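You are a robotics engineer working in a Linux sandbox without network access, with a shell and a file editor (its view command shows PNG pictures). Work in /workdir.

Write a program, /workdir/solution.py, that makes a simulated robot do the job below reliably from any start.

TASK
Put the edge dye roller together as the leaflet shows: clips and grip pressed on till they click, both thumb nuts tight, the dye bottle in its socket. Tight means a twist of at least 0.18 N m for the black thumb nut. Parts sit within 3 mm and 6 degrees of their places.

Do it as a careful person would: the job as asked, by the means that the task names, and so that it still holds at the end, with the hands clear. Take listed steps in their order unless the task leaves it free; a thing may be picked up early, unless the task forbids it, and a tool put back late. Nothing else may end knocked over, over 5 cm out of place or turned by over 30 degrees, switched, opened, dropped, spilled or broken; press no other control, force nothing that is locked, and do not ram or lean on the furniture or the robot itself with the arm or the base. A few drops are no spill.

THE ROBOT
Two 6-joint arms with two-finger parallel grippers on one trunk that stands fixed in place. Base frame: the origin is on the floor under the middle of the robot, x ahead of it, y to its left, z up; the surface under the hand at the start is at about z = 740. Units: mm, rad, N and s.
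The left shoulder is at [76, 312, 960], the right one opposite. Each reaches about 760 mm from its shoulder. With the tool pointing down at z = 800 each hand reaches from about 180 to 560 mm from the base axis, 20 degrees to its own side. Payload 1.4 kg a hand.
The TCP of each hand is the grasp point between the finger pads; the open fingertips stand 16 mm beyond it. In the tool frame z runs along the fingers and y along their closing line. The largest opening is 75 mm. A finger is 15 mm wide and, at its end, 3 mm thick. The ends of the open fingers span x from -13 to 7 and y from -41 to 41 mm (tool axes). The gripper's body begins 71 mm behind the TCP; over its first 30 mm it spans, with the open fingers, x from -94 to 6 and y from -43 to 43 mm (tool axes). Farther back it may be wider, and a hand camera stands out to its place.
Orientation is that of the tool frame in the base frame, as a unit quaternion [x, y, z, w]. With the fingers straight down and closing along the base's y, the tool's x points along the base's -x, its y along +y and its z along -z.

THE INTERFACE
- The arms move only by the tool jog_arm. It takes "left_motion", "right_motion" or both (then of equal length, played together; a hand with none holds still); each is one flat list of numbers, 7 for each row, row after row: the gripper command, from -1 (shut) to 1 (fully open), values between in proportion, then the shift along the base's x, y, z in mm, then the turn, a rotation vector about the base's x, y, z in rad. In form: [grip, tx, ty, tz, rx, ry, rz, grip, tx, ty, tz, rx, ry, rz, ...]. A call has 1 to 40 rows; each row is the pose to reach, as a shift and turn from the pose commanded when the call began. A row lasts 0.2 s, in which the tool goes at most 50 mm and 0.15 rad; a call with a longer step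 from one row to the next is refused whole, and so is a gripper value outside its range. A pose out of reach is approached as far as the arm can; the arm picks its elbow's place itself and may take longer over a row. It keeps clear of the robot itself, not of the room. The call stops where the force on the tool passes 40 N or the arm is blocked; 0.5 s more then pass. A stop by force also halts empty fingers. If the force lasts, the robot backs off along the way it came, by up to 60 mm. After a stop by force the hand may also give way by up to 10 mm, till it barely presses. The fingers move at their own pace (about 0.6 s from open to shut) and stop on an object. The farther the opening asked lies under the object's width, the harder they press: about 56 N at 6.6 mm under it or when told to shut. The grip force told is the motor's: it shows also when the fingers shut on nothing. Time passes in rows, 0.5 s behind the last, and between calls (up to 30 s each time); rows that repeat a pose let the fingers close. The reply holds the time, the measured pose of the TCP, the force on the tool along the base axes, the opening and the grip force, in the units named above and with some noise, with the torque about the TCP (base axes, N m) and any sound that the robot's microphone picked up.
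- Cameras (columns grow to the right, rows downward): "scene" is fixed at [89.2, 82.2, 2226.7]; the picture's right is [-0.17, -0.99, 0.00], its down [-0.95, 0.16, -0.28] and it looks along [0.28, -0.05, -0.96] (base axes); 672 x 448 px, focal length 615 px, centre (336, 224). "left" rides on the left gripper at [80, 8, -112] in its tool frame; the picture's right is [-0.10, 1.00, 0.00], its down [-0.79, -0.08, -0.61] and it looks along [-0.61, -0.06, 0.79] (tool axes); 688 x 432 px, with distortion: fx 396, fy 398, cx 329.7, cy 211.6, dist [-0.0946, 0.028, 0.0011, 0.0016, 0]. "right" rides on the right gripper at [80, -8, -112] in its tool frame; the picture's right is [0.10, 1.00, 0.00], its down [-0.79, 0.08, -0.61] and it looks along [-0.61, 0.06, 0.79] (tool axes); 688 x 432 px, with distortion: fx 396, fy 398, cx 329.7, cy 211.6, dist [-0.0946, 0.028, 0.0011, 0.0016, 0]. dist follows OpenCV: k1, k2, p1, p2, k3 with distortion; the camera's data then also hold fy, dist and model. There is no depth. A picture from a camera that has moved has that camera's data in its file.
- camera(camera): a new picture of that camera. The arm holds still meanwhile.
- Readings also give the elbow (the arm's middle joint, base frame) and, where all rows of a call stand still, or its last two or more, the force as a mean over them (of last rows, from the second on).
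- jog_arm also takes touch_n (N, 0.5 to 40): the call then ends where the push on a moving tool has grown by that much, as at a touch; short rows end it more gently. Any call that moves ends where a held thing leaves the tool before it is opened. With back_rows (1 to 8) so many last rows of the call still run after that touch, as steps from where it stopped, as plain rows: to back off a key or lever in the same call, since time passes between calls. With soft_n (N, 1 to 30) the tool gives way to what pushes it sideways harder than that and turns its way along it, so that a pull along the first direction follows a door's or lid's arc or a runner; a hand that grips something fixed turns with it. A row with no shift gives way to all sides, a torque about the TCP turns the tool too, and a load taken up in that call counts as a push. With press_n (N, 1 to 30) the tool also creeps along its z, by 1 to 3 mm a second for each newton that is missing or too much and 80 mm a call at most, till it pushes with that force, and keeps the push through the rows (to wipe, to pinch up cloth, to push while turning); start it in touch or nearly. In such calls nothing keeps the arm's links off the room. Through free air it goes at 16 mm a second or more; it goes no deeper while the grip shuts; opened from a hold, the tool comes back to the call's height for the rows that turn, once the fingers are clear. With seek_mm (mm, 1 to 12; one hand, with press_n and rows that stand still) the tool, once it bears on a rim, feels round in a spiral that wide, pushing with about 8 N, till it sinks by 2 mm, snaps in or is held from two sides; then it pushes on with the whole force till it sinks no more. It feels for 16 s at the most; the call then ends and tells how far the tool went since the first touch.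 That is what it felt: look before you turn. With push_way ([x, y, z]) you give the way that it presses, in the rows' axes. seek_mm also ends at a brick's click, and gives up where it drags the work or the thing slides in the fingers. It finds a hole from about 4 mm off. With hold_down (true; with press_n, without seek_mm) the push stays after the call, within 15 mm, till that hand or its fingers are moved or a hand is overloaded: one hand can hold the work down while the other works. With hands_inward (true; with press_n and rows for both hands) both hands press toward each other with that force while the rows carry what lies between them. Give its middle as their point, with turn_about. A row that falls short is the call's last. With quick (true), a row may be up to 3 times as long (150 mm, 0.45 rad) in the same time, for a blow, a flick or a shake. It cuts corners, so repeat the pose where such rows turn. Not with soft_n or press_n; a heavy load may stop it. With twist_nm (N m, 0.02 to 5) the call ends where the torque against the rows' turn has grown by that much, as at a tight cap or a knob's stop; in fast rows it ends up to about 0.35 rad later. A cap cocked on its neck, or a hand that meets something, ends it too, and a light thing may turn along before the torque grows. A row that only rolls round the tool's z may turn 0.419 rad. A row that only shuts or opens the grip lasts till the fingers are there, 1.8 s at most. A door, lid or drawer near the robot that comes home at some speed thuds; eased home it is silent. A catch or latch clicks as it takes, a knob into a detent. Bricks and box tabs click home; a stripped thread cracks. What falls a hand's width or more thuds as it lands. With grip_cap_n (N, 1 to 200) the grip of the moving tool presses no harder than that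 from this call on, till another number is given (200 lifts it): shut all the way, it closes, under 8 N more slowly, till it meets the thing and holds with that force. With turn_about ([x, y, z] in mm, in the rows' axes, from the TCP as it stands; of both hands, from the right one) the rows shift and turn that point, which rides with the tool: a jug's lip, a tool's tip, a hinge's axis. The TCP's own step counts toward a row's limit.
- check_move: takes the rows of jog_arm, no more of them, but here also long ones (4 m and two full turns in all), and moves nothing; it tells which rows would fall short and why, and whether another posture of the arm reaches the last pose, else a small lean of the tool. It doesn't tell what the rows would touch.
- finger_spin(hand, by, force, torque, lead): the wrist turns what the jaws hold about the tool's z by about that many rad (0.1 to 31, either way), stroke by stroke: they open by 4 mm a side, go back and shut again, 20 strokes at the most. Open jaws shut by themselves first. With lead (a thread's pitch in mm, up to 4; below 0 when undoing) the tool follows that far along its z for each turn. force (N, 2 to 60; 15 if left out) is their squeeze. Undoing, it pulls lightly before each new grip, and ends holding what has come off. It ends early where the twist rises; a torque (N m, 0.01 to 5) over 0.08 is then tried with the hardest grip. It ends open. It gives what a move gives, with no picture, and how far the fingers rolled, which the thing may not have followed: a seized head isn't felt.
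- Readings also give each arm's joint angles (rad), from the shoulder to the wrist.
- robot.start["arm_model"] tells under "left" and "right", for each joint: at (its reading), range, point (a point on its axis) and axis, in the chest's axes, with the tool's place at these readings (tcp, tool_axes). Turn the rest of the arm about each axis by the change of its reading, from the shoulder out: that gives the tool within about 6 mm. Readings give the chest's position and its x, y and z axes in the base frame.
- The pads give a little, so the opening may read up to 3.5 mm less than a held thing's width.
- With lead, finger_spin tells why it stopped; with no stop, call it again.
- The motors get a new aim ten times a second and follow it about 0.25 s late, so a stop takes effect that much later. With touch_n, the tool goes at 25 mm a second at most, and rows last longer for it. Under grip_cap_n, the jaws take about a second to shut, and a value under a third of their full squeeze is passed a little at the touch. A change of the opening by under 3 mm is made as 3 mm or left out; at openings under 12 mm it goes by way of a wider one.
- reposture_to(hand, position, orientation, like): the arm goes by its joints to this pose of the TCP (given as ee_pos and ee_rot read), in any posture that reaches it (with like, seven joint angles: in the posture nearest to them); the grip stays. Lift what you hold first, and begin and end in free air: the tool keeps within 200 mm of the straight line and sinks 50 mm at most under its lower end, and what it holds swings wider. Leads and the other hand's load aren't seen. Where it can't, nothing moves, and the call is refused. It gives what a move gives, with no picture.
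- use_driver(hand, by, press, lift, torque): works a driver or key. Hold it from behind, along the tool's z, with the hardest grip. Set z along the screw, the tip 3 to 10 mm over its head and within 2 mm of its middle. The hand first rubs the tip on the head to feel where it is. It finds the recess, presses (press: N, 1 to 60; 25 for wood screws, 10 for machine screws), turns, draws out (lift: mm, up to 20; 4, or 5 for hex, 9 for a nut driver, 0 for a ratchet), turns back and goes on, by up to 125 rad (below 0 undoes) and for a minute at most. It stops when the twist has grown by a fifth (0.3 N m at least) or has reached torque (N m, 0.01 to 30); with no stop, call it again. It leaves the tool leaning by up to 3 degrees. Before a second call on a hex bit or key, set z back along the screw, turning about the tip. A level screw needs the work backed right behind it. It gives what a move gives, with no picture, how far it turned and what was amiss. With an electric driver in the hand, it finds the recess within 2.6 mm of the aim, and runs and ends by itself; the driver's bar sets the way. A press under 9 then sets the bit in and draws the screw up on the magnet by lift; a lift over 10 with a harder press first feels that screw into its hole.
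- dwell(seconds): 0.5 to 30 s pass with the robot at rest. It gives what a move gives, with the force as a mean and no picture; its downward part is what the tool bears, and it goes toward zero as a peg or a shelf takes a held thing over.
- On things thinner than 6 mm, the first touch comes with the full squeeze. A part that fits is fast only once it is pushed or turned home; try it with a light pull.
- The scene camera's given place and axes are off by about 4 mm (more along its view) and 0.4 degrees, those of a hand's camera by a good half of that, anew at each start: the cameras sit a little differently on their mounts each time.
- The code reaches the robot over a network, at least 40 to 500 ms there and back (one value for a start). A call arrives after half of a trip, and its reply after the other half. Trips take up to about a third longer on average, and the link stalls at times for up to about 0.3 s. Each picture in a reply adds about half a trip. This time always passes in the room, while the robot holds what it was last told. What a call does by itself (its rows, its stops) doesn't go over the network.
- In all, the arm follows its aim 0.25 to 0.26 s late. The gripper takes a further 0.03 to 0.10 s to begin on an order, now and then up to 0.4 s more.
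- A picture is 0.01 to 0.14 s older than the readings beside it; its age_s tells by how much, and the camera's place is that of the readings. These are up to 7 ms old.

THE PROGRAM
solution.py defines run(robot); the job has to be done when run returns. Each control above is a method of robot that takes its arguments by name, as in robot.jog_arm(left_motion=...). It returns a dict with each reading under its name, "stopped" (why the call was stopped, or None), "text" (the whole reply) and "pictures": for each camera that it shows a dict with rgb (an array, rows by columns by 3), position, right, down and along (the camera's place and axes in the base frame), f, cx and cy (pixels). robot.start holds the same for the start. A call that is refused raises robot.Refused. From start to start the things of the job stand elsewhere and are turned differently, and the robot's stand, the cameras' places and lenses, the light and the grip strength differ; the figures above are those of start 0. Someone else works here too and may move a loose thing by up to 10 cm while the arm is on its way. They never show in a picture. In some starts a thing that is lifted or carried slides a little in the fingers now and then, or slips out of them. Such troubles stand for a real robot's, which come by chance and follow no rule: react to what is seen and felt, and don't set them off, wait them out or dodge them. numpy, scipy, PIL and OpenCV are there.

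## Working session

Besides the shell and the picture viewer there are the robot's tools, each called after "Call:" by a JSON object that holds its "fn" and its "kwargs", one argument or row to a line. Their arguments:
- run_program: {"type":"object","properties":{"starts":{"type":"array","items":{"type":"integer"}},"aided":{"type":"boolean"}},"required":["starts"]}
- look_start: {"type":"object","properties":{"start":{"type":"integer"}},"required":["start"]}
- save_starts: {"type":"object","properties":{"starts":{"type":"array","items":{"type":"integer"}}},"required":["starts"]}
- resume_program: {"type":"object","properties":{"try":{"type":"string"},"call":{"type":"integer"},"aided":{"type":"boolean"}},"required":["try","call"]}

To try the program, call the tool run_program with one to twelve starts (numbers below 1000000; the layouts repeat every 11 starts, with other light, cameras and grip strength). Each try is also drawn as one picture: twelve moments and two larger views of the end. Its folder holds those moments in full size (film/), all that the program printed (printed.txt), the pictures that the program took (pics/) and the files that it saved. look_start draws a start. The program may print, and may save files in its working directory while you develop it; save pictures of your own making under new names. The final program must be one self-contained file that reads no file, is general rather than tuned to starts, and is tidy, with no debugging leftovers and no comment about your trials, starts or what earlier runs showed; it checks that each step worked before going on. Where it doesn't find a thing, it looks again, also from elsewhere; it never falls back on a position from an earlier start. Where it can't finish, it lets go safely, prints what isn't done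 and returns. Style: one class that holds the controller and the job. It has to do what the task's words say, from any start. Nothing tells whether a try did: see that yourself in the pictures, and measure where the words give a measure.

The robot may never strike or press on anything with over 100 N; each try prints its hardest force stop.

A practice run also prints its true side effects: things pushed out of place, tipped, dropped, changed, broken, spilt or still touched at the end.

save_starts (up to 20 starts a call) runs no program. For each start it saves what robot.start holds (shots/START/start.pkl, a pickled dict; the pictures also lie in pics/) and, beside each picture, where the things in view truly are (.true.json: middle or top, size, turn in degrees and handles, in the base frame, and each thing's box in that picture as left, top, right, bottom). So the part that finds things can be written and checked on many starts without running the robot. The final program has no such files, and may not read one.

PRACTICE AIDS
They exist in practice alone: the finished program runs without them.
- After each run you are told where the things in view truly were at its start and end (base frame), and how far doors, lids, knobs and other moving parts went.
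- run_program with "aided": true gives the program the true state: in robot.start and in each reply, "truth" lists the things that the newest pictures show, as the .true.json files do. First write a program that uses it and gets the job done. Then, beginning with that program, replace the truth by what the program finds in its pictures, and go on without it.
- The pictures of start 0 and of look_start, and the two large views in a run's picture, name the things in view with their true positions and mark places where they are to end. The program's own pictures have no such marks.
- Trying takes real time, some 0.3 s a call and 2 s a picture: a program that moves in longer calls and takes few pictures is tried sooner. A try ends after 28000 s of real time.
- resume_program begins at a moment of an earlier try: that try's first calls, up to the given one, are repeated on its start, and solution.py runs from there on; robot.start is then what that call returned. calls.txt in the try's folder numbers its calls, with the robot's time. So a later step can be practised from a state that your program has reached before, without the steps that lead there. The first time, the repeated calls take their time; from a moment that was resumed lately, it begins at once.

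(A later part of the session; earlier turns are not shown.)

```bash
cd /workdir; cat src/d_see.py; sed -n 1,230p src/e_job.py
```

```text
# ---------------------------------------------------------------- finding and measuring shapes

WORK_AREA = np.array([(220.0, -700.0), (800.0, 700.0)])


def on_level(picture, camera, pixels, height):
    rays = sight(picture, camera, pixels)
    return camera[:3, 3] + rays * ((height - camera[2, 3]) / np.minimum(rays[:, 2], -0.02))[:, None]


def white_balance(picture, camera):
    """Gains that give the table top its usual colour."""
    spots = lattice((*WORK_AREA[0], TABLE), (*WORK_AREA[1], TABLE), 8)
    pixels, depth = project(picture, camera, spots)
    u, v = pixels[in_frame(picture, pixels, depth)].astype(int).T
    colours = picture['rgb'][v, u].astype(float)
    low, high = np.percentile(colours.min(axis=1), (72, 92))
    table = colours[(colours.min(axis=1) >= low) & (colours.min(axis=1) <= high)]
    return (TONES['table'] / table.mean(axis=0)).astype(np.float32)


def likeness(colours, tones):
    """How well colours pass for tones in some light, shade or gloss, from 0 to 1."""
    tones = np.asarray(tones, np.float32)
    size = norm(tones, axis=-1)
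    gloss = colours.min(axis=-1) - tones.min(axis=-1) * colours.max(axis=-1) / tones.max(axis=-1)
    colours = colours - np.clip(gloss, 0, 30)[..., None]
    along = (colours * tones).sum(-1) / size
    near = np.clip(along, 0.45 * size, 1.25 * size + 45)
    off = (colours * colours).sum(-1) - 2 * near * along + near * near
    return np.exp(-0.5 * off / (9 + 0.09 * near) ** 2)


def agreement(picture, line, where, strength, moved):
    """How well a picture bears out an outline, in edges and in colour, from 0 to 1."""
    fit = support(where, strength, moved, 1.0)[0]
    known = np.nan_to_num(norm(line.due, axis=1)) > 45
    inner = line.pixels + (moved[:, None] - 2.2) * line.normal
    colours = cv2.remap(picture['levels'], inner[None].astype(np.float32), None, cv2.INTER_LINEAR)[0]
    fit[known] *= 0.3 + 0.7 * likeness(colours[known], line.tones[known])
    weight = np.where(line.rim, 1.0, 0.35)
    return fit @ weight / (weight.sum() + 5)


def align(picture, camera, form, expected, spread, others, rng, seed=None):
    """Lays a shape on its edges, coarse to fine, given its expected pose and that pose's covariance.

    seed: a pose that is about right in the picture. Gives the pose, the information gained and the agreement;
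    None if the shape is out of sight."""
    root = np.linalg.cholesky(spread)
    pose, left_open = expected, spread
    if seed is not None:
        sight_line = carry(seed, form.middle) - camera[:3, 3]
        sideways = np.cross(np.eye(3), unit(sight_line)) @ lever(seed[:3, :3] @ form.middle)[:3]
        pose, left_open = seed, inv(inv(spread) + sideways.T @ sideways / (1 + form.radius / 40) ** 2)
    line = outline(picture, camera, form, pose, others + [(form, pose)])
    if len(line.points) < 12:
        return None
    J = np.c_[line.gain, np.cross(line.points - pose[:3, 3], line.gain)]
    span = np.clip(3 * np.percentile(np.sqrt((J @ left_open * J).sum(1)), 75), 4, 60)
    for _ in range(7):
        scale = min(1.0, 16 / span)
        shown = rescaled(picture, scale) if scale < 1 else picture
        line = outline(shown, camera, form, pose, others + [(form, pose)])
        if len(line.points) < 12:
            return None
        J = np.c_[line.gain, np.cross(line.points - pose[:3, 3], line.gain)]
        where, strength = edge_marks(shown, line, round(span * scale))
        change, information = best_shift(J, where, strength, root, gap(expected, pose), span * scale, rng)
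        pose, moved = nudged(pose, change), J @ change
        if span <= 5 and np.percentile(np.abs(moved), 90) < 1.2:
            break
        span = max(4, span / 3, min(span / 1.5, np.percentile(np.abs(moved), 90) / scale))
    return Record(pose=pose, information=information, agreement=agreement(shown, line, where, strength, moved))


def rescaled(picture, scale):
    levels = cv2.resize(picture['levels'], None, fx=scale, fy=scale,
                        interpolation=cv2.INTER_AREA if scale < 1 else cv2.INTER_CUBIC)
    return dict(picture, rgb=levels, levels=levels, f=picture['f'] * scale, fy=picture.get('fy', picture['f']) * scale,
                cx=(picture['cx'] + 0.5) * scale - 0.5, cy=(picture['cy'] + 0.5) * scale - 0.5)


def covered(picture, camera, items, grow):
    """A mask of the pixels that placed shapes cover."""
    mask = np.zeros(picture['rgb'].shape[:2], np.uint8)
    for form, pose in items:
        for solid in form.solids:
            pixels, depth = project(picture, camera, carry(pose, solid.corners))
            if (depth > 5).sum() >= 3:
                cv2.fillConvexPoly(mask, cv2.convexHull(pixels[depth > 5].round().astype(np.int32)), 1)
    return cv2.dilate(mask, np.ones((2 * grow + 1,) * 2, np.uint8)) > 0


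def edge_responses(picture, hidden, pad):
    """A function that gives, for a direction (0 to 11) and the tone on the inner side, where edges of that sort lie."""
    levels = cv2.GaussianBlur(picture['levels'], (0, 0), 0.7)
    gx, gy = (cv2.Sobel(levels, cv2.CV_32F, *order) / 8 for order in ((1, 0), (0, 1)))
    xx, xy, yy = (gx * gx).sum(2), (gx * gy).sum(2), (gy * gy).sum(2)
    floor = (1.5 + 0.02 * levels.mean(axis=2)) ** 2

    @cache
    def alike(tone):
        return likeness(levels, tone)

    def widened(edge):
        return cv2.GaussianBlur(cv2.dilate(edge, np.ones((3, 3), np.uint8)), (0, 0), 0.8)

    @cache
    def response(direction, tone, stands_out):
        c, s = np.cos(direction * np.pi / 6), np.sin(direction * np.pi / 6)
        edge = (np.float32(c * c - s * s) * (xx - yy) + np.float32(4 * c * s) * xy) / (xx + yy + floor)
        inner, outer = (np.roll(alike(tone), (round(k * s), round(k * c)), (0, 1)) if tone else 1 for k in (2, -2))
        if stands_out:
            edge = widened((0.25 + 0.75 * np.maximum(edge, 0)) * (0.05 + 0.95 * inner) * (1 - 0.85 * outer))
        else:
            edge = widened(np.maximum(edge, 0) * (0.05 + 0.95 * inner)) * (1 - widened(np.maximum(-edge, 0)))
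        return np.pad(np.where(hidden, np.float32(0.12), edge), pad, constant_values=0.12)

    return response


def scan(picture, camera, sort, turns, low, high, floor, hiding):
    """Slides a part's outlines over the stretch of table from low to high; gives (score, pose), best first.

    turns: the orientations to try; floor: the height it would rest on; hiding: placed shapes in front of it."""
    centre = np.r_[(low + high) / 2, floor]
    away = norm(centre - camera[:3, 3])
    scale = float(np.clip((14 + sort.radius / 5) * away / (sort.radius * picture['f']), 0.15, 2.2))
    small, pad = rescaled(picture, scale), 200
    response = edge_responses(small, covered(small, camera, hiding, 2), pad)
    size = np.array(small['rgb'].shape[1::-1])
    tiles = np.ceil((high - low) / (0.3 * away)).astype(int)
    half = np.r_[(high - low) / tiles / 2, 0]
    found = []
    for index in np.ndindex(*tiles):
        place = np.r_[low, floor] + half * (2 * np.r_[index, 0] + 1)
        aloft = place + Z * sort.middle[2]
        window, depth = project(small, camera, aloft + half * [(a, b, 0) for a in SIDES for b in SIDES])
        (u0, v0), (u1, v1) = (np.clip(w, 0, size).astype(int) for w in (window.min(axis=0), window.max(axis=0) + 1))
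        if depth.min() < 60 or u1 - u0 < 3 or v1 - v0 < 3:
            continue
        for R in turns:
            pose = resting(sort, R, place)
            middle = carry(pose, sort.middle)
            line = outline(small, camera, sort.laden, pose, [(sort.laden, pose)], border=-pad)
            offsets = np.clip(np.round(line.pixels - project(small, camera, middle)[0]), -pad, pad).astype(int) + pad
            directions = np.round(np.arctan2(*line.normal.T[::-1]) * 6 / np.pi).astype(int) % 12
            known = np.nan_to_num(norm(line.due, axis=1)) > 45
            total, weights = np.zeros((v1 - v0, u1 - u0), np.float32), 1e-6
            for k in np.linspace(0, len(offsets) - 1, min(len(offsets), 40 + int(sort.radius / 2))).astype(int):
                tone = () if np.isnan(line.tones[k, 0]) else tuple(line.tones[k])
                edges = response(directions[k] % (12 if tone else 6), tone, known[k])
                weight = 1.0 if line.rim[k] else 0.4
                total += np.float32(weight) * edges[v0 + offsets[k, 1]:, u0 + offsets[k, 0]:][:v1 - v0, :u1 - u0]
                weights += weight
            for _ in range(2):
                v, u = np.unravel_index(total.argmax(), total.shape)
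                spot = on_level(small, camera, (u0 + u, v0 + v), middle[2])[0]
                found.append((total[v, u] / weights, shifted(pose, spot - middle)))
                cv2.circle(total, (int(u), int(v)), 10, 0, -1)
    return sorted(found, key=lambda f: -f[0])


def distinct(found, sort, count, apart, turned=np.inf):
    """The first few of scored poses that differ in place, or in the way their axes lie, from those before."""
    kept = []
    for score, pose in found:
        if len(kept) < count and all(
                norm(carry(pose, sort.middle) - carry(other, sort.middle)) > apart
                or norm(rotvec(nearest_spin(sort, pose, other)[:3, :3] @ other[:3, :3].T)) > rad(turned)
                for _, other in kept):
            kept.append((score, pose))
    return kept


def fitted_mount(picture, mount, opening, rng):
    """A hand camera's true pose on its tool, from where the open fingers show."""
    items = [(FINGERS[side], frame((0, side * opening / 2, 0))) for side in SIDES]
    fitted = mount
    for span in (24, 8, 5):
        lines = [outline(picture, fitted, *item, items) for item in items]
        J = np.concatenate([-np.c_[e.gain, np.cross(e.points - fitted[:3, 3], e.gain)][e.rim] for e in lines])
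        where, strength = (np.concatenate([marks[e.rim] for marks, e in zip(both, lines)])
                           for both in zip(*[edge_marks(picture, e, span) for e in lines]))
        root = np.sqrt(doubt(3, 3, 0.3, 0.3))
        fitted = nudged(fitted, best_shift(J, where, strength, root, gap(mount, fitted), span, rng)[0])
    return fitted


# ---------------------------------------------------------------- the job

CRUISE = TABLE + 125
GONE, SEEN, SURE = 0.27, 0.4, 0.52
PICK_GAP, RELEASE_GAP = 6.0, 4.0
SKEWS = [frame(12 * Z, rot(rad(tilt))) @ frame(-12 * Z)
         for tilt in sorted(product(range(-21, 22, 7), (0, LEAN_STEP / 2), range(-21, 22, 7)), key=norm)]
PECKS = lattice((-5, -5, 0), (5, 5, 0), 0.5)[:, :2]
RAKE = 70.0
FIRM_TWIST = 0.33
PATIENCE = 16


class Job:
    """Keeps an estimate of the arms and of everything on the table, and puts the roller together."""

    def __init__(self, robot):
        self.robot = robot
        self.rng = np.random.default_rng(0)
        self.things = []
        self.spread = np.diag(np.r_[FLAW_DOUBT, FLAW_DOUBT, np.zeros(6 * 20)])
        self.arms = [self.new_arm('left', 1, slice(0, FLAWS)), self.new_arm('right', -1, slice(FLAWS, 2 * FLAWS))]
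        self.overview = None
        self.hints = {}
        self.heard = []
        self.halt = ''
        self.setbacks = 0

    def new_arm(self, name, side, slot):
        start = self.robot.start
        read = frame(start[name + '_ee_pos'], Rotation.from_quat(start[name + '_ee_rot']).as_matrix())
        picture = start['pictures'][name]
        given = inv(read) @ given_camera(picture)
        gains = white_balance(picture, given_camera(picture))
        opening = start[name + '_gripper_width']
        return Record(name=name, side=side, slot=slot, shoulder=np.add(start['chest position'], (60, 300 * side, 0)),
                      read=read, aim=read, opening=opening, asked=WIDEST, force=ORIGIN, torque=ORIGIN,
                      flaws=np.zeros(FLAWS), given=given, gains=[gains], load=None, width=0.0, parked=False,
                      mount=fitted_mount(dict(picture, levels=picture['rgb'] * gains), given, opening, self.rng))

    # ------------------------------------------------------------ what is where
    # One Kalman filter holds the errors of both arms' readings and of every thing's pose.
    # The pose of a held thing is kept in the tool frame.

    def tool(self, arm):
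        """Where the hand truly is."""
        return nudged(arm.read, flaw_basis(arm.shoulder, arm.read) @ arm.flaws)

    def pose_of(self, thing):
        return thing.pose if thing.arm is None else self.tool(thing.arm) @ thing.pose

    def known(self, sort):
        return [thing for thing in self.things if thing.sort is sort]

    def loose(self, sort):
        return [thing for thing in self.known(sort) if thing.seat is None]

    @property
    def base(self):
        return self.known(BASE)[0]

    def standing(self, *but):
        """The things that no hand holds, as placed shapes."""
        return [(t.sort.form, t.pose) for t in self.things if t.arm is None and not any(t is b for b in but)]

    def add(self, sort, pose, own_doubt, on=None):
        first = min(set(range(2 * FLAWS, len(self.spread), 6)) - {t.slot.start for t in self.things})
        thing = Record(sort=sort, pose=pose, slot=slice(first, first + 6), arm=None, seat=None, tight=False,
                       agreement=0.0)
        self.things.append(thing)
        self.tie(thing, self.riding(pose, on), own_doubt)
        return thing

    def forget(self, thing):
        self.things = [t for t in self.things if t is not thing]
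        self.tie(thing, self.riding(thing.pose, None), 0)

    def riding(self, pose, on):
        """How the error of a pose follows from the state, where it rides on a thing or an arm."""
        rows = np.zeros((6, len(self.spread)))
        if any(on is arm for arm in self.arms):
            rows[:, on.slot] = lever(pose[:3, 3] - self.tool(on)[:3, 3]) @ flaw_basis(on.shoulder, on.read)
        elif on is not None:
            rows[:, on.slot] = lever(pose[:3, 3] - on.pose[:3, 3])
        return rows

    def tie(self, thing, rows, own_doubt):
        shared = rows @ self.spread
        self.spread[thing.slot], self.spread[:, thing.slot] = shared, shared.T
        self.spread[thing.slot, thing.slot] = shared @ rows.T + own_doubt

    def loosen(self, thing, more_doubt):
        self.spread[thing.slot, thing.slot] += more_doubt

    def relative(self, arm, thing):
        """How the error of a thing's pose, as the arm's camera would see it, follows from the state."""
        if thing.arm is arm:
            rows = self.riding(None, None)
            rows[:, thing.slot] = in_axes(self.tool(arm))
            return rows
        return self.riding(thing.pose, thing) - self.riding(thing.pose, arm)

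    def fuse(self, view, thing, fit):
        rows = self.relative(view.arm, thing)
        prior = rows @ self.spread @ rows.T
        ray = unit(fit.pose[:3, 3] - self.camera_of(view.arm)[:3, 3])
        floor = doubt(0.15, 0.15, 12 / thing.sort.radius + 0.05, 12 / thing.sort.radius + 0.05)
        floor[:3, :3] += 0.5 ** 2 * np.outer(ray, ray)
        soften = inv(np.eye(6) + fit.information @ floor)
        pull = soften @ (inv(prior) + fit.information) @ gap(fit.pose, self.pose_of(thing))
        gain = self.spread @ rows.T @ inv(np.eye(6) + soften @ fit.information @ prior)
        change = gain @ pull
        self.spread -= gain @ soften @ fit.information @ rows @ self.spread
        self.spread = (self.spread + self.spread.T) / 2
        for arm in self.arms:
            arm.flaws = arm.flaws + change[arm.slot]
        for each in self.things:
            twist, axis = change[each.slot], each.pose[:3, :3] @ each.sort.axis * each.sort.round
            each.pose = nudged(each.pose, np.r_[twist[:3], twist[3:] - axis * (axis @ twist[3:])])

    def absorb(self, reply):
        for arm in self.arms:
            read = frame(reply[arm.name + '_ee_pos'], Rotation.from_quat(reply[arm.name + '_ee_rot']).as_matrix())
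            moved = distance(read, arm.read)
            keep = np.r_[np.ones(FLAWS - 6), [np.exp(-moved / 150 - min(moved / 15, 0.15))] * 6]
            arm.flaws = arm.flaws * keep
            self.spread[arm.slot] *= keep[:, None]
            self.spread[:, arm.slot] *= keep
            self.spread[arm.slot, arm.slot] += np.diag(FLAW_DOUBT * (1 - keep ** 2))
            arm.read, arm.opening = read, reply[arm.name + '_gripper_width']
            arm.force, arm.torque = (np.array(reply[arm.name + key]) for key in ('_wrist_force', '_ft_torque'))

    # ------------------------------------------------------------ moving
    # Goals are true poses; arm.aim is the read pose at which the present command would leave an unloaded arm.

    def room(self, arm, poses):
        """How much room the arm has left to its limits, with the hand truly at these poses."""
        shift = arm.flaws[10:13] - mid_flaws(*arm.shoulder)[1][:3] @ arm.flaws[:10]
        return inverse(arm.shoulder + shift, poses, arm.flaws[:6])[1]

    def command_for(self, arm, goal, push=ORIGIN, sway=0.0):
        """The command that brings the hand to a true pose and makes it push (N) and twist (N mm) there.

        sway: how far to lean on each joint besides, as a multiple of what its friction takes up."""
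        read = nudged(goal, -flaw_basis(arm.shoulder, goal) @ arm.flaws)
        wrench = np.r_[push, ORIGIN][:6]
        if arm.load:
            weight = Z * arm.load.sort.weight
            wrench += np.r_[weight, np.cross(goal[:3, :3] @ carry(arm.load.pose, arm.load.sort.middle), weight)]
        q = inverse(arm.shoulder, read)[0]
        give = jacobian(arm.shoulder, q).T @ wrench / 1000 / STIFFNESS + DRAG * sway
        return nudged(read, gap(forward(arm.shoulder, q + give), forward(arm.shoulder, q)))

    def send(self, arm, commands, **options):
        """Plays commands, one a row; tells whether the arm went all the way."""
        rows = []
        for command in commands:
            before = rows[-1] if rows else arm.aim
            count = int(distance(command, before) / 44) + 1
            rows += [nudged(before, gap(command, before) * (k + 1) / count) for k in range(count)]
        arm.parked = False
        for first in range(0, len(rows), 40):
            motion = [float(v) for row in rows[first:first + 40]
                      for v in (2 * arm.asked / WIDEST - 1, *gap(row, arm.aim))]
            reply = self.robot.jog_arm(**{arm.name + '_motion': motion}, **options)
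            self.absorb(reply)
            self.heard.append(str(reply.get('heard')))
            self.halt = str(reply['stopped'] or '')
            stopped = self.halt or 'out of reach' in reply['text']
            arm.aim = arm.read if stopped else rows[:first + 40][-1]
            self.check_grip(arm)
            if stopped:
                return False
        return True

    def check_grip(self, arm):
        """Notices by the fingers' opening that a held part has slipped out or round."""
        if arm.load and abs(arm.opening - arm.width) > np.clip(arm.width / 2, 0.5, 3):
            if arm.opening < 0.5:
                self.lose(arm.load, 'has slipped out')
            arm.width = arm.opening
            raise RuntimeError(f'the {arm.load.sort.name} has slipped in the fingers')

    def planned(self, arm):
        """The true pose that the present command aims for."""
        here = self.tool(arm)
        return nudged(here, gap(arm.aim, self.command_for(arm, here)))

    def rock_through(self, arm, *stations):
        """Goes by stations of (pose, push, rows), rocking the joints so that their friction doesn't bend the way."""
        path = [arm.aim]
        for pose, push, rows in stations:
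            start, end = path[-1], self.command_for(arm, pose, push)
            path += [nudged(start, gap(end, start) * (k + 1) / rows) for k in range(rows)]
        path = path[1:] + [end] * 3
        rock = gap(self.command_for(arm, pose, push, 1.3), end)
        return self.send(arm, [nudged(command, rock * (-1) ** (left + 1) * min(1, left / 3))
                               for command, left in zip(path, reversed(range(len(path))))])

    def creep(self, arm, goal, pace=3.0, push=ORIGIN):
        """Goes slowly and straight to a pose, at pace mm a row."""
        rows = int(distance(arm.aim, self.command_for(arm, goal, push)) / pace) + 1
        return self.rock_through(arm, (goal, push, int(np.clip(rows, 2, 36))))

    def rise(self, arm, height):
        self.creep(arm, within_reach(arm.shoulder, shifted(self.tool(arm), height * Z)), pace=5)

    def settle(self, arm, goal, within=1.0):
        """Goes straight to a pose in free air, and corrects till it is there."""
        for _ in range(2):
            command = self.command_for(arm, goal)
            lead = line_to(arm.aim, command, 12) if distance(arm.aim, command) > 6 else []
            shake = [self.command_for(arm, goal, sway=sway) for sway in (1.8, -1.5, 1.2, -0.9, 0.6, 0)]
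            if not self.send(arm, lead + shake):
                break
            off = gap(self.tool(arm), goal)
            arm.aim = nudged(arm.aim, off * (0.7 if norm(off[:3]) > 2.5 else 0.45))
            if norm(off * (1, 1, 0.5, 50, 50, 50)) < within:
                break

    def bulk(self, arm):
        """Points on the hand and what it holds, in the tool frame."""
        if arm.load:
            return np.r_[skin(arm.opening), carry(arm.load.pose, arm.load.sort.form.rows[::3, 0])]
        return np.r_[skin(arm.opening), skin(arm.asked)]

    def raised(self, arm, pose):
        """The pose, lifted clear of what stands below it and brought within reach."""
```

```bash
cd /workdir; sed -n 230,660p src/e_job.py
```

```text
        """The pose, lifted clear of what stands below it and brought within reach."""
        points = carry(pose, self.bulk(arm))
        lack = (height_at(self.maps()[-1], points) - points[:, 2]).max()
        return within_reach(arm.shoulder, shifted(pose, Z * max(lack, 0)))

    def travel(self, arm, goal):
        """Goes up as far as needed, across and down to a pose, with the other arm out of the way."""
        for other in self.arms:
            if other is not arm and not other.parked and not self.is_home(arm, goal):
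                self.park(other)
        for _ in range(3):
            start = self.planned(arm)
            q0, q1 = inverse(arm.shoulder, np.array([start, goal]))[0]
            ends = [forward(arm.shoulder, q0 + (q1 - q0) * s) for s in np.linspace(0, 1, 9)]
            length = sum(map(distance, ends, ends[1:]))
            across = np.array([forward(arm.shoulder, q0 + (q1 - q0) * s) for s in np.r_[0, eased(length, 38)]])
            points = self.bulk(arm) @ across[:, :3, :3].transpose(0, 2, 1) + across[:, None, :3, 3]
            ground = height_at(self.maps()[-1], points) + (14 if length > 60 else 0)
            if norm((goal - start)[:2, 3]) > 130:
                ground = np.maximum(ground, CRUISE)
            lack = (ground - points[..., 2]).max(axis=1)
            level = (across[:, 2, 3] + lack)[lack > 0].max(initial=0)
            across[:, 2, 3] = np.maximum(across[:, 2, 3], level)
            path = list(across[1:])
            if level > start[2, 3] + 1:
                path = line_to(start, across[0], 30) + path
            if level > goal[2, 3] + 1:
                path += line_to(across[-1], goal, 24)
            commands = [within_reach(arm.shoulder, self.command_for(arm, pose)) for pose in path]
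            if self.send(arm, commands) or distance(arm.read, commands[-1]) < 20:
                return
            self.rise(arm, 40)
        raise RuntimeError(f'the {arm.name} arm is blocked')

    def home(self, arm):
        return frame(arm.shoulder + (120, 330 * arm.side, 70), aimed(70 * arm.side, 15, 0))

    def is_home(self, arm, pose):
        return distance(pose, self.home(arm)) < 1

    def park(self, arm):
        if not arm.parked:
            self.travel(arm, self.home(arm))
            arm.parked = True

    def maps(self, *but):
        return height_maps(self.standing(*but))

    def open_to(self, arm, opening, commands=(), **options):
        """Opens or shuts the fingers, and then plays commands."""
        arm.asked = float(np.clip(opening, 0, WIDEST))
        return self.send(arm, [arm.aim, *commands], **options)

    # ------------------------------------------------------------ seeing

    def camera_of(self, arm):
        return self.tool(arm) @ arm.mount

    def snap(self, arm):
        picture = self.robot.camera(camera=arm.name)['pictures'][arm.name]
        arm.read = given_camera(picture) @ inv(arm.given)
        if len(arm.gains) < 7 and picture['along'][2] < -0.6:
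            arm.gains.append(white_balance(picture, self.camera_of(arm)))
        return Record(arm=arm, picture=dict(picture, levels=picture['rgb'] * np.median(arm.gains, axis=0).astype('f')))

    def around(self, arm, but=None):
        """Everything but one thing that can show in the arm's camera, as placed shapes."""
        return hand_items(self.tool(arm), arm.opening) + [
            (t.sort.form, self.pose_of(t)) for t in self.things if t is not but]

    def fit_of(self, view, thing, more_doubt, seed=None, form=None):
        rows = self.relative(view.arm, thing)
        spread = rows @ self.spread @ rows.T + rows[:, thing.slot] @ more_doubt @ rows[:, thing.slot].T
        return align(view.picture, self.camera_of(view.arm), form or thing.sort.form, self.pose_of(thing), spread,
                     self.around(view.arm, thing), self.rng, seed)

    def measure(self, view, thing, seed=None, form=None):
        """Corrects the estimate by a thing's edges; gives how well they agree, 0 if it is out of sight."""
        fit = self.fit_of(view, thing, np.zeros((6, 6)), seed, form)
        thing.agreement = fit.agreement if fit else 0.0
        if thing.agreement > SEEN:
            self.fuse(view, thing, fit)
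        return thing.agreement

    def search_wider(self, view, thing, more_doubt):
        """Takes a fit that lies farther off than expected, if it is clearly the better one."""
        fit = self.fit_of(view, thing, more_doubt)
        if fit and fit.agreement > thing.agreement + 0.04:
            thing.agreement = fit.agreement
            if fit.agreement > SEEN:
                self.loosen(thing, more_doubt)
                self.fuse(view, thing, fit)

    def look(self, arm, *wanted, but=None):
        """Takes a picture, and measures the wanted things after the largest others in it."""
        view = self.snap(arm)
        camera, marks = self.camera_of(arm), []
        for thing in self.things:
            if thing.arm is None and not any(thing is w for w in (but, *wanted)):
                pixels, depth = project(view.picture, camera, carry(thing.pose, thing.sort.form.corners))
                size = in_frame(view.picture, pixels, depth).mean() * thing.sort.radius / max(depth.mean(), 100)
                if size > 0.08 and depth.mean() < 420:
                    marks.append((size, thing))
        for thing in [t for _, t in sorted(marks, key=lambda m: -m[0])[:3]] + list(wanted):
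            self.measure(view, thing)
        return view

    def go_and_look(self, spot, *wanted, away=230, side=0, but=None):
        """Looks at a spot from a free place, in a new direction each time that side is another number."""
        best, heights, screens = [], self.maps()[-1], self.standing(but, *wanted)
        patch = spot + lattice((-12, -12, 0), (12, 12, 0), 12)
        for arm in (arm for arm in self.arms if arm.load is None):
            azimuth, points = heading(spot - arm.shoulder), skin(WIDEST)
            for pitch in (-15, 0, 12, 24, 36):
                for roll in (-70, -35, 0, 35, 70):
                    R = aimed(azimuth, pitch, roll)
                    ray = R @ unit((-0.5, 0, 0.86))
                    for back in range(away, away + 160, 15):
                        pose = frame(spot - ray * back - R @ arm.mount[:3, 3], R)
                        placed = carry(pose, points)
                        if (placed[:, 2] > np.maximum(height_at(heights, placed) + 12, self.lowest_safe())).all():
                            hidden = (first_hits(screens, spot - ray * back, patch)[0] < 1 - 20 / back).mean()
                            cost = (back / 60 + abs(ray[2] + 0.8) * 12 + abs(roll - 45 * side) / 25 + 8 * hidden
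                                    + 1.5 * arm.parked + norm(spot - arm.shoulder) / 100)
                            if self.room(arm, pose) > 0.06:
                                best.append((cost, arm, pose))
                            break
        if not best:
            raise RuntimeError('a place cannot be looked at')
        _, arm, pose = min(best, key=lambda b: b[0])
        arm.asked = WIDEST
        self.travel(arm, pose)
        return self.look(arm, *wanted, but=but)

    def lowest_safe(self):
        """How low a hand may go over ground that has not been looked at."""
        return TABLE + 55 if self.known(BOTTLE) and all(map(self.known, FIXTURES)) else CRUISE

    def floor_at(self, point):
        for thing in self.things:
            if thing.sort in FIXTURES:
                slab = thing.sort.form.solids[0].corners.max(axis=0)
                if (np.abs(carry(inv(thing.pose), point)[:2]) < slab[:2]).all():
                    return TABLE + slab[2]
        return TABLE

    def recognise(self, view, sort, spot, reach, hints=()):
        """The best fit of a part that is not known yet within reach of a spot, lying flat or else askew."""
        arm, fixture = view.arm, sort in FIXTURES
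        camera, others = self.camera_of(arm), self.around(arm)
        hiding = hand_items(self.tool(arm), arm.opening) + self.standing(*[t for t in self.things if t.sort in FIXTURES])
        found = scan(view.picture, camera, sort, stances(sort, 6 if fixture else 15), spot[:2] - reach,
                     spot[:2] + reach, TABLE, hiding)

        def tried(pose, own_doubt):
            rows = self.riding(pose, arm)
            fit = align(view.picture, camera, sort.laden, pose, own_doubt + rows @ self.spread @ rows.T, others,
                        self.rng, pose)
            if not fit or any(norm(carry(fit.pose, sort.middle) - carry(t.pose, sort.middle)) < 0.7 * sort.radius
                              for t in self.known(sort)):
                return []
            return [Record(fit=fit, guess=pose, own_doubt=own_doubt, score=fit.agreement)]

        flat = []
        for _, pose in distinct(found, sort, 3 if fixture else 7, sort.radius / 2, 25):
            ray = carry(pose, sort.middle) - camera[:3, 3]
            floor = self.floor_at(carry(pose, sort.middle) + ray * 9 / ray[2])
            flat += tried(shifted(pose, ray * (floor - TABLE) / ray[2]), doubt(6, 0.4, 0.3, 7))
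        flat.sort(key=lambda f: -f.score)
        heights = self.maps()[-1]
        askew = [f for each in flat[:0 if fixture else 3]
                 if height_at(heights, carry(each.fit.pose, sort.form.corners)).max() > TABLE + MARGINS[-1] + 2
                 for f in tried(each.fit.pose, doubt(5, 5, 9, 5)) if lowest(sort.form, f.fit.pose) > TABLE - 6]
        hinted = [f for pose in hints for f in tried(pose, doubt(3, 0.9, 1.5, 3))]
        return max(hinted + flat + askew, key=lambda f: f.score - 0.06 * (f.own_doubt[2, 2] > 1), default=None)

    def adopt(self, view, sort, found):
        thing = self.add(sort, found.guess, found.own_doubt + doubt(30, 0, 0, 10))
        self.measure(view, thing, found.fit.pose, sort.laden)
        return thing

    def leads(self, sort):
        """Places where the scene camera shows something like that part, which no known thing accounts for."""
        if self.overview is None:
            for arm in self.arms:
                self.park(arm)
            picture = self.robot.camera(camera='scene')['pictures']['scene']
            self.overview = dict(picture, levels=picture['rgb'] * white_balance(picture, given_camera(picture)))
        hiding = self.standing(*[t for t in self.things if t.sort in FIXTURES and sort not in FIXTURES])
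        turns = stances(sort, 6 if sort in FIXTURES else 15 if sort.radius > 30 else 45)
        found = scan(self.overview, given_camera(self.overview), sort, turns, *WORK_AREA, TABLE, hiding)
        spots = [carry(pose, sort.middle) for _, pose in distinct(found, sort, 12, max(30, sort.radius * 0.7))]
        return [spot for spot in spots if self.in_range(spot)][:6]

    def in_range(self, spot):
        return WORK_AREA[0, 0] - 20 < spot[0] and min(norm(spot - arm.shoulder) for arm in self.arms) < 755

    def places_to_look(self, sort, hints):
        for pose in hints:
            yield carry(pose, sort.middle), 50, 0
        for pose in hints[-1:]:
            yield carry(pose, sort.middle), 130, 1
            self.overview = None
        for spot in self.leads(sort):
            yield spot, 45, (self.setbacks + 1) % 3 - 1
        for spot in lattice((310, -600, TABLE), (710, 600, TABLE), 200):
            yield spot, 130, -1

    def find(self, sort):
        """Looks for one more thing of a sort: where it was last, where the scene camera shows its like, everywhere."""
        hints = self.hints.get(sort.name, ())
        least = SEEN + 0.1 * (sort in (CHEEK, PLATE))
        for spot, reach, side in self.places_to_look(sort, hints):
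            if not self.in_range(spot):
                continue
            view = self.go_and_look(spot, away=int(200 + sort.radius / 2 + reach / 2), side=side)
            found = self.recognise(view, sort, spot, reach, hints)
            if not found or found.score < least or not self.in_range(found.fit.pose[:3, 3]):
                continue
            thing = self.adopt(view, sort, found)
            for rider, place in sort.riders:
                self.add(rider, thing.pose @ frame(place), doubt(1.0, 0.4, 0.6, 0.8), thing)
            if sort in FIXTURES and found.score > SURE:
                return
            spot = carry(thing.pose, sort.middle)
            view = self.go_and_look(spot, thing, away=int(190 + sort.radius / 2), side=side - 1 if side > -1 else 1)
            if sort in FIXTURES or thing.agreement > max(least + 0.03, found.score - 0.15, 0.95 - found.score):
                return
            self.forget(thing)
            found = self.recognise(view, sort, spot, 35)
            if found and found.score > (SEEN if norm(misplacement(sort, found.fit.pose, thing.pose)[:3]) < 5
                                        else SURE + 2 * (least - SEEN)):
                self.adopt(view, sort, found)
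                return
        self.overview = None
        raise RuntimeError(f'no {sort.name} can be found')

    # ------------------------------------------------------------ planning

    def grasp_costs(self, sort, grasps, poses, maps, finger_gap, steepest, run_up=ORIGIN):
        """What it costs to hold a part, by pose, arm, grasp and spin of the part."""
        turned = np.array(poses)[:, None] @ sort.spins
        local = np.array([g.pose for g in grasps])
        own, widths, spots = (np.array(v) for v in zip(*[(g.cost, g.pinch.width, g.spot) for g in grasps]))
        up = turned[..., 2, :3]
        n, s, g = np.nonzero((np.abs(up @ local[:, :3, 1].T) < np.sin(rad(steepest)))
                             & (up @ local[:, :3, 2].T < -0.2) & np.isfinite(own))
        tools = turned[n, s] @ local[g]
        before = tools.copy()
        before[:, :3, 3] += run_up
        above = before.copy()
        above[:, 2, 3] += 25
        room = np.array([np.min([self.room(arm, p) for p in (tools, before, above)], axis=0) for arm in self.arms])
        free = np.zeros(len(tools))
        for width in set(widths):
            k = np.flatnonzero((widths[g] == width) & (room.max(axis=0) > 0.03))
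            points = np.r_[skin(min(width + 2 * finger_gap, WIDEST)), skin(width)[:2 * len(FINGER_SKIN):2]]
            free[k] = clearance(maps, tools[k], points)
            if abs(run_up[1]) > 1:
                free[k] = np.minimum(free[k], clearance(maps, before[k], points))
        overhang = np.einsum('kij,kj->ki', turned[n, s, :3, :3], sort.middle - spots[g])
        twist = sort.weight * (np.cross(overhang, Z) * tools[:, :3, 1]).sum(axis=1)
        cost = (own[g] + np.interp(free, (0, *MARGINS), (np.inf, 5, 1.6, 0.4, 0)) + (twist / 25) ** 2
                + 2 * (1 + tools[:, 2, 2]) + 4 * tools[:, 2, 1] ** 2
                + np.where(room > 0.03, 40 * np.maximum(0.25 - room, 0) ** 2 + 0.03 / np.maximum(room, 0.03), np.inf))
        table = np.full((len(turned), 2, len(grasps), len(sort.spins)), np.inf, np.float32)
        table[n, :, g, s] = np.nan_to_num(cost.T, nan=np.inf, posinf=np.inf)
        return table

    def best_spins(self, *how):
        table = self.grasp_costs(*how)
        return table.min(axis=3), table.argmin(axis=3)

    def free_spots(self, thing, maps):
        """A few places on the bare table, with room around them, to set a part down."""
        room = cv2.distanceTransform((maps[0] < TABLE + 2).astype(np.uint8), cv2.DIST_L2, 3)
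        spots = lattice((290, -520, TABLE), (560, 520, TABLE), 15)
        wide = height_at(room, spots) - thing.sort.radius
        in_the_way = np.exp(-((spots[:, 1] - self.base.pose[1, 3]) / 130) ** 2) * (thing.sort is BOTTLE)
        worth = np.minimum(wide, 65) - np.abs(spots[:, 1]) / 25 - np.abs(spots[:, 0] - 380) / 8 - 40 * in_the_way
        chosen = []
        for k in np.argsort(-worth):
            if wide[k] > 25 and len(chosen) < 4 and all(norm(spots[k] - other) > 130 for other in chosen):
                chosen.append(spots[k])
        return chosen

    def first_grasps(self, thing, grasps, maps):
        """What it costs to take a part up, by arm and grasp; with the part's spin and the hand's skew for each.

        A small part that can hardly be reached is pinched askew, to bring it nearer."""
        sort = thing.sort
        if thing.arm:
            cost = np.full((2, len(grasps)), np.inf)
            cost[int(thing.arm is self.arms[1]), -1] = 0
            return cost, np.zeros(cost.shape, int), np.zeros(cost.shape, int)
        tables = [self.best_spins(sort, grasps, [thing.pose], maps, PICK_GAP, 22)]
        for skew in SKEWS[1:] if sort.radius < 60 else ():
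            extra = 3 + np.square(np.degrees(norm(rotvec(skew))) / 9)
            if min(costs.min() for costs, _ in tables) < extra + 5:
                break
            askew = [Record(pose=g.pose @ skew, pinch=g.pinch, spot=g.spot,
                            cost=g.cost + extra if g.pinch.cost < 1 else np.inf) for g in grasps]
            tables.append(self.best_spins(sort, askew, [thing.pose], maps, PICK_GAP + 1, 32))
        costs, spins = (np.concatenate(both) for both in zip(*tables))
        costs = costs + self.rng.uniform(0, 1.5 * self.setbacks, costs.shape)
        best = costs.argmin(axis=0)
        return costs.min(axis=0), np.take_along_axis(spins, best[None], 0)[0], best

    def plan(self, thing, seat, aside=False, without=None):
        """The first move on the cheapest way of a part to its seat, by way of the table where it must be.

        aside: the first move has to end on the table; without: a thing to think away."""
        sort, maps = thing.sort, self.maps(thing, without)
        grasps = grasps_of(sort)
        if thing.arm:
            grasps = grasps + [Record(pose=inv(thing.pose), pinch=Record(width=thing.arm.width), spot=sort.middle, cost=0)]
        start, spin, skew = self.first_grasps(thing, grasps, maps)
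        goals = [shifted(self.seat_pose(sort, seat), sort.drop * Z)]
        (fit,), (end_spin,) = self.best_spins(sort, grasps, goals, maps, RELEASE_GAP, 46, -sort.way * (sort.entry + 6))
        total = np.where((skew > 0) | aside, np.inf, start + fit)
        a, g = np.unravel_index(total.argmin(), total.shape)
        goal, cost = goals[0] @ sort.spins[end_spin[a, g]], total[a, g]
        spots = self.free_spots(thing, maps) if cost > 14 else ()
        if len(spots):
            goals = [resting(sort, R, spot) for spot in spots for R in stances(sort, 30, fallen=False)]
            take, spins = self.best_spins(sort, grasps, goals, maps, PICK_GAP, 8)
            leans = round(360 / LEAN_STEP)
            tips = (0, -1, 1, -2, 2) if sort in LOOSE or sort is GRIP else (0,)
            index = np.arange(len(grasps))
            like = np.array([np.where(index < len(sort.grasps), index // leans * leans + (index + k) % leans, index)
                             for k in tips])
            put = take[:, :, like] + 0.7 * np.square(tips)[:, None]
            to_go = fit
            for _ in range(3):
                onward = put.min(axis=2) + 10 + np.minimum((take + to_go).min(axis=(1, 2)), 1000)[:, None, None]
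                to_go = np.minimum(fit, onward.min(axis=0))
            if (start + onward).min() < min(cost, np.inf if aside else 1000):
                n, a, g = np.unravel_index((start + onward).argmin(), onward.shape)
                other = like[put[n, a, :, g].argmin(), g]
                goal = goals[n] @ sort.spins[spins[n, a, other]] @ grasps[other].pose @ inv(grasps[g].pose)
                goal, cost, seat = shifted(goal, Z * (TABLE - lowest(sort.form, goal))), (start + onward).min(), None
        if not np.isfinite(cost):
            return None
        return Record(thing=thing, arm=self.arms[a], grasp=grasps[g], spin=sort.spins[spin[a, g]],
                      skew=SKEWS[skew[a, g]], goal=goal, end_spin=sort.spins[end_spin[a, g]], seat=seat, cost=cost)

    def hosts(self, sort, seat):
        """The fitted parts that are to take a part."""
        return [t for t in self.known(sort.host) if t.seat is not None and (len(sort.seats) == 1 or t.seat == seat)]

    def seat_pose(self, sort, seat):
        """Where a part is to go, given how far ahead or back the parts that take it have come to sit."""
        offsets = [misplacement(host.sort, host.pose, self.base.pose @ host.sort.seats[host.seat])[:3]
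                   @ self.base.pose[:3, 0] for host in self.hosts(sort, seat)]
        return self.base.pose @ shifted(sort.seats[seat], X * np.mean(offsets or 0))

    def off_seat(self, thing, seat):
        """The twist from a part's seat to where it is."""
        return misplacement(thing.sort, self.pose_of(thing), self.seat_pose(thing.sort, seat))

    def before_seat(self, thing, seat):
        """How far a part is before a seat, and its shift to the side of the way in, in the base's axes."""
        off = self.off_seat(thing, seat)[:3] @ self.base.pose[:3, :3]
        height = -off @ thing.sort.way
        return height, off + height * thing.sort.way

    def is_at(self, thing, seat, within):
        height, aside = self.before_seat(thing, seat)
        return norm(aside) < 6 and -5 < height < within

    def way_in(self, sort):
        return self.base.pose[:3, :3] @ sort.way

    # ------------------------------------------------------------ taking and letting go

    def stand_off(self, arm, pose, back=45):
        """Goes to where the camera overlooks what a hand at that pose would reach."""
        self.travel(arm, self.raised(arm, shifted(pose, 10 * Z - back * pose[:3, 2])))

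    def over(self, thing, tool):
        """The tool pose, moved up along its pads till the fingertips clear a part."""
        top = carry(thing.pose, thing.sort.form.corners)[:, 2].max()
        height = np.clip(top - carry(tool, FINGER_SKIN)[:, 2].min() + 5, 8, 45)
        return shifted(tool, height * unit(Z - tool[2, 1] * tool[:3, 1]))

    def lose(self, thing, why):
        """Gives a part up as missing, and keeps the poses where it most likely is."""
        sort, hints = thing.sort, [self.pose_of(thing)]
        if thing.arm:
            thing.arm.load = None
            places = [thing.origin] + [self.seat_pose(sort, seat) for seat in range(len(sort.seats))]
            hints = ([pose for pose in places if norm((pose - hints[0])[:2, 3]) < 30]
                     + [resting(sort, hints[0][:3, :3], np.r_[carry(hints[0], sort.middle)[:2], TABLE])])
        self.hints[sort.name] = hints
        self.forget(thing)
        raise RuntimeError(f'the {sort.name} {why}')

    def expect(self, arm, thing, least):
        """Measures a standing part, searching wider if need be; gives it up if it isn't there."""
        view = self.look(arm, thing)
        if thing.agreement < SURE:
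            self.search_wider(view, thing, doubt(4, 1.5, 1.5, 4))
        if thing.agreement < least:
            self.lose(thing, 'is not where it was')

    def opening_round(self, thing, tool, width, least):
        """How far to open the fingers round a width of a part: well clear of it, where there is room."""
        maps = self.maps(thing)
        openings = [min(width + 2 * each, WIDEST) for each in (12, 9, least)]
        return next((each for each in openings if clearance(maps, tool[None], skin(each))[0] > 2), openings[-1])

    def close_in(self, arm, thing, grasp, width):
        """Brings the open fingers to a pose, given in a standing part's frame, round a width of it."""
        arm.asked = WIDEST
        self.stand_off(arm, self.over(thing, thing.pose @ grasp))
        self.loosen(thing, doubt(1.5, 0.3, 0.5, 1.5) * (thing.seat is None))
        self.expect(arm, thing, SEEN)
        arm.asked = self.opening_round(thing, thing.pose @ grasp, width, PICK_GAP)
        self.travel(arm, self.over(thing, thing.pose @ grasp))
        self.settle(arm, self.over(thing, thing.pose @ grasp), within=1.5)
        self.expect(arm, thing, GONE)
        self.creep(arm, thing.pose @ grasp)
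        for _ in range(3):
            self.look(arm, thing)
            if norm(gap(self.tool(arm), thing.pose @ grasp) * (1, 1, 1, 40, 40, 40)) < 1.7:
                break
            self.settle(arm, thing.pose @ grasp)

    def slide_doubt(self, thing, slide, twist):
        """The covariance of a held part's pose after it may have slid between the pads."""
        carried = lever(thing.pose[:3, 3] - (0, 0, 9))
```

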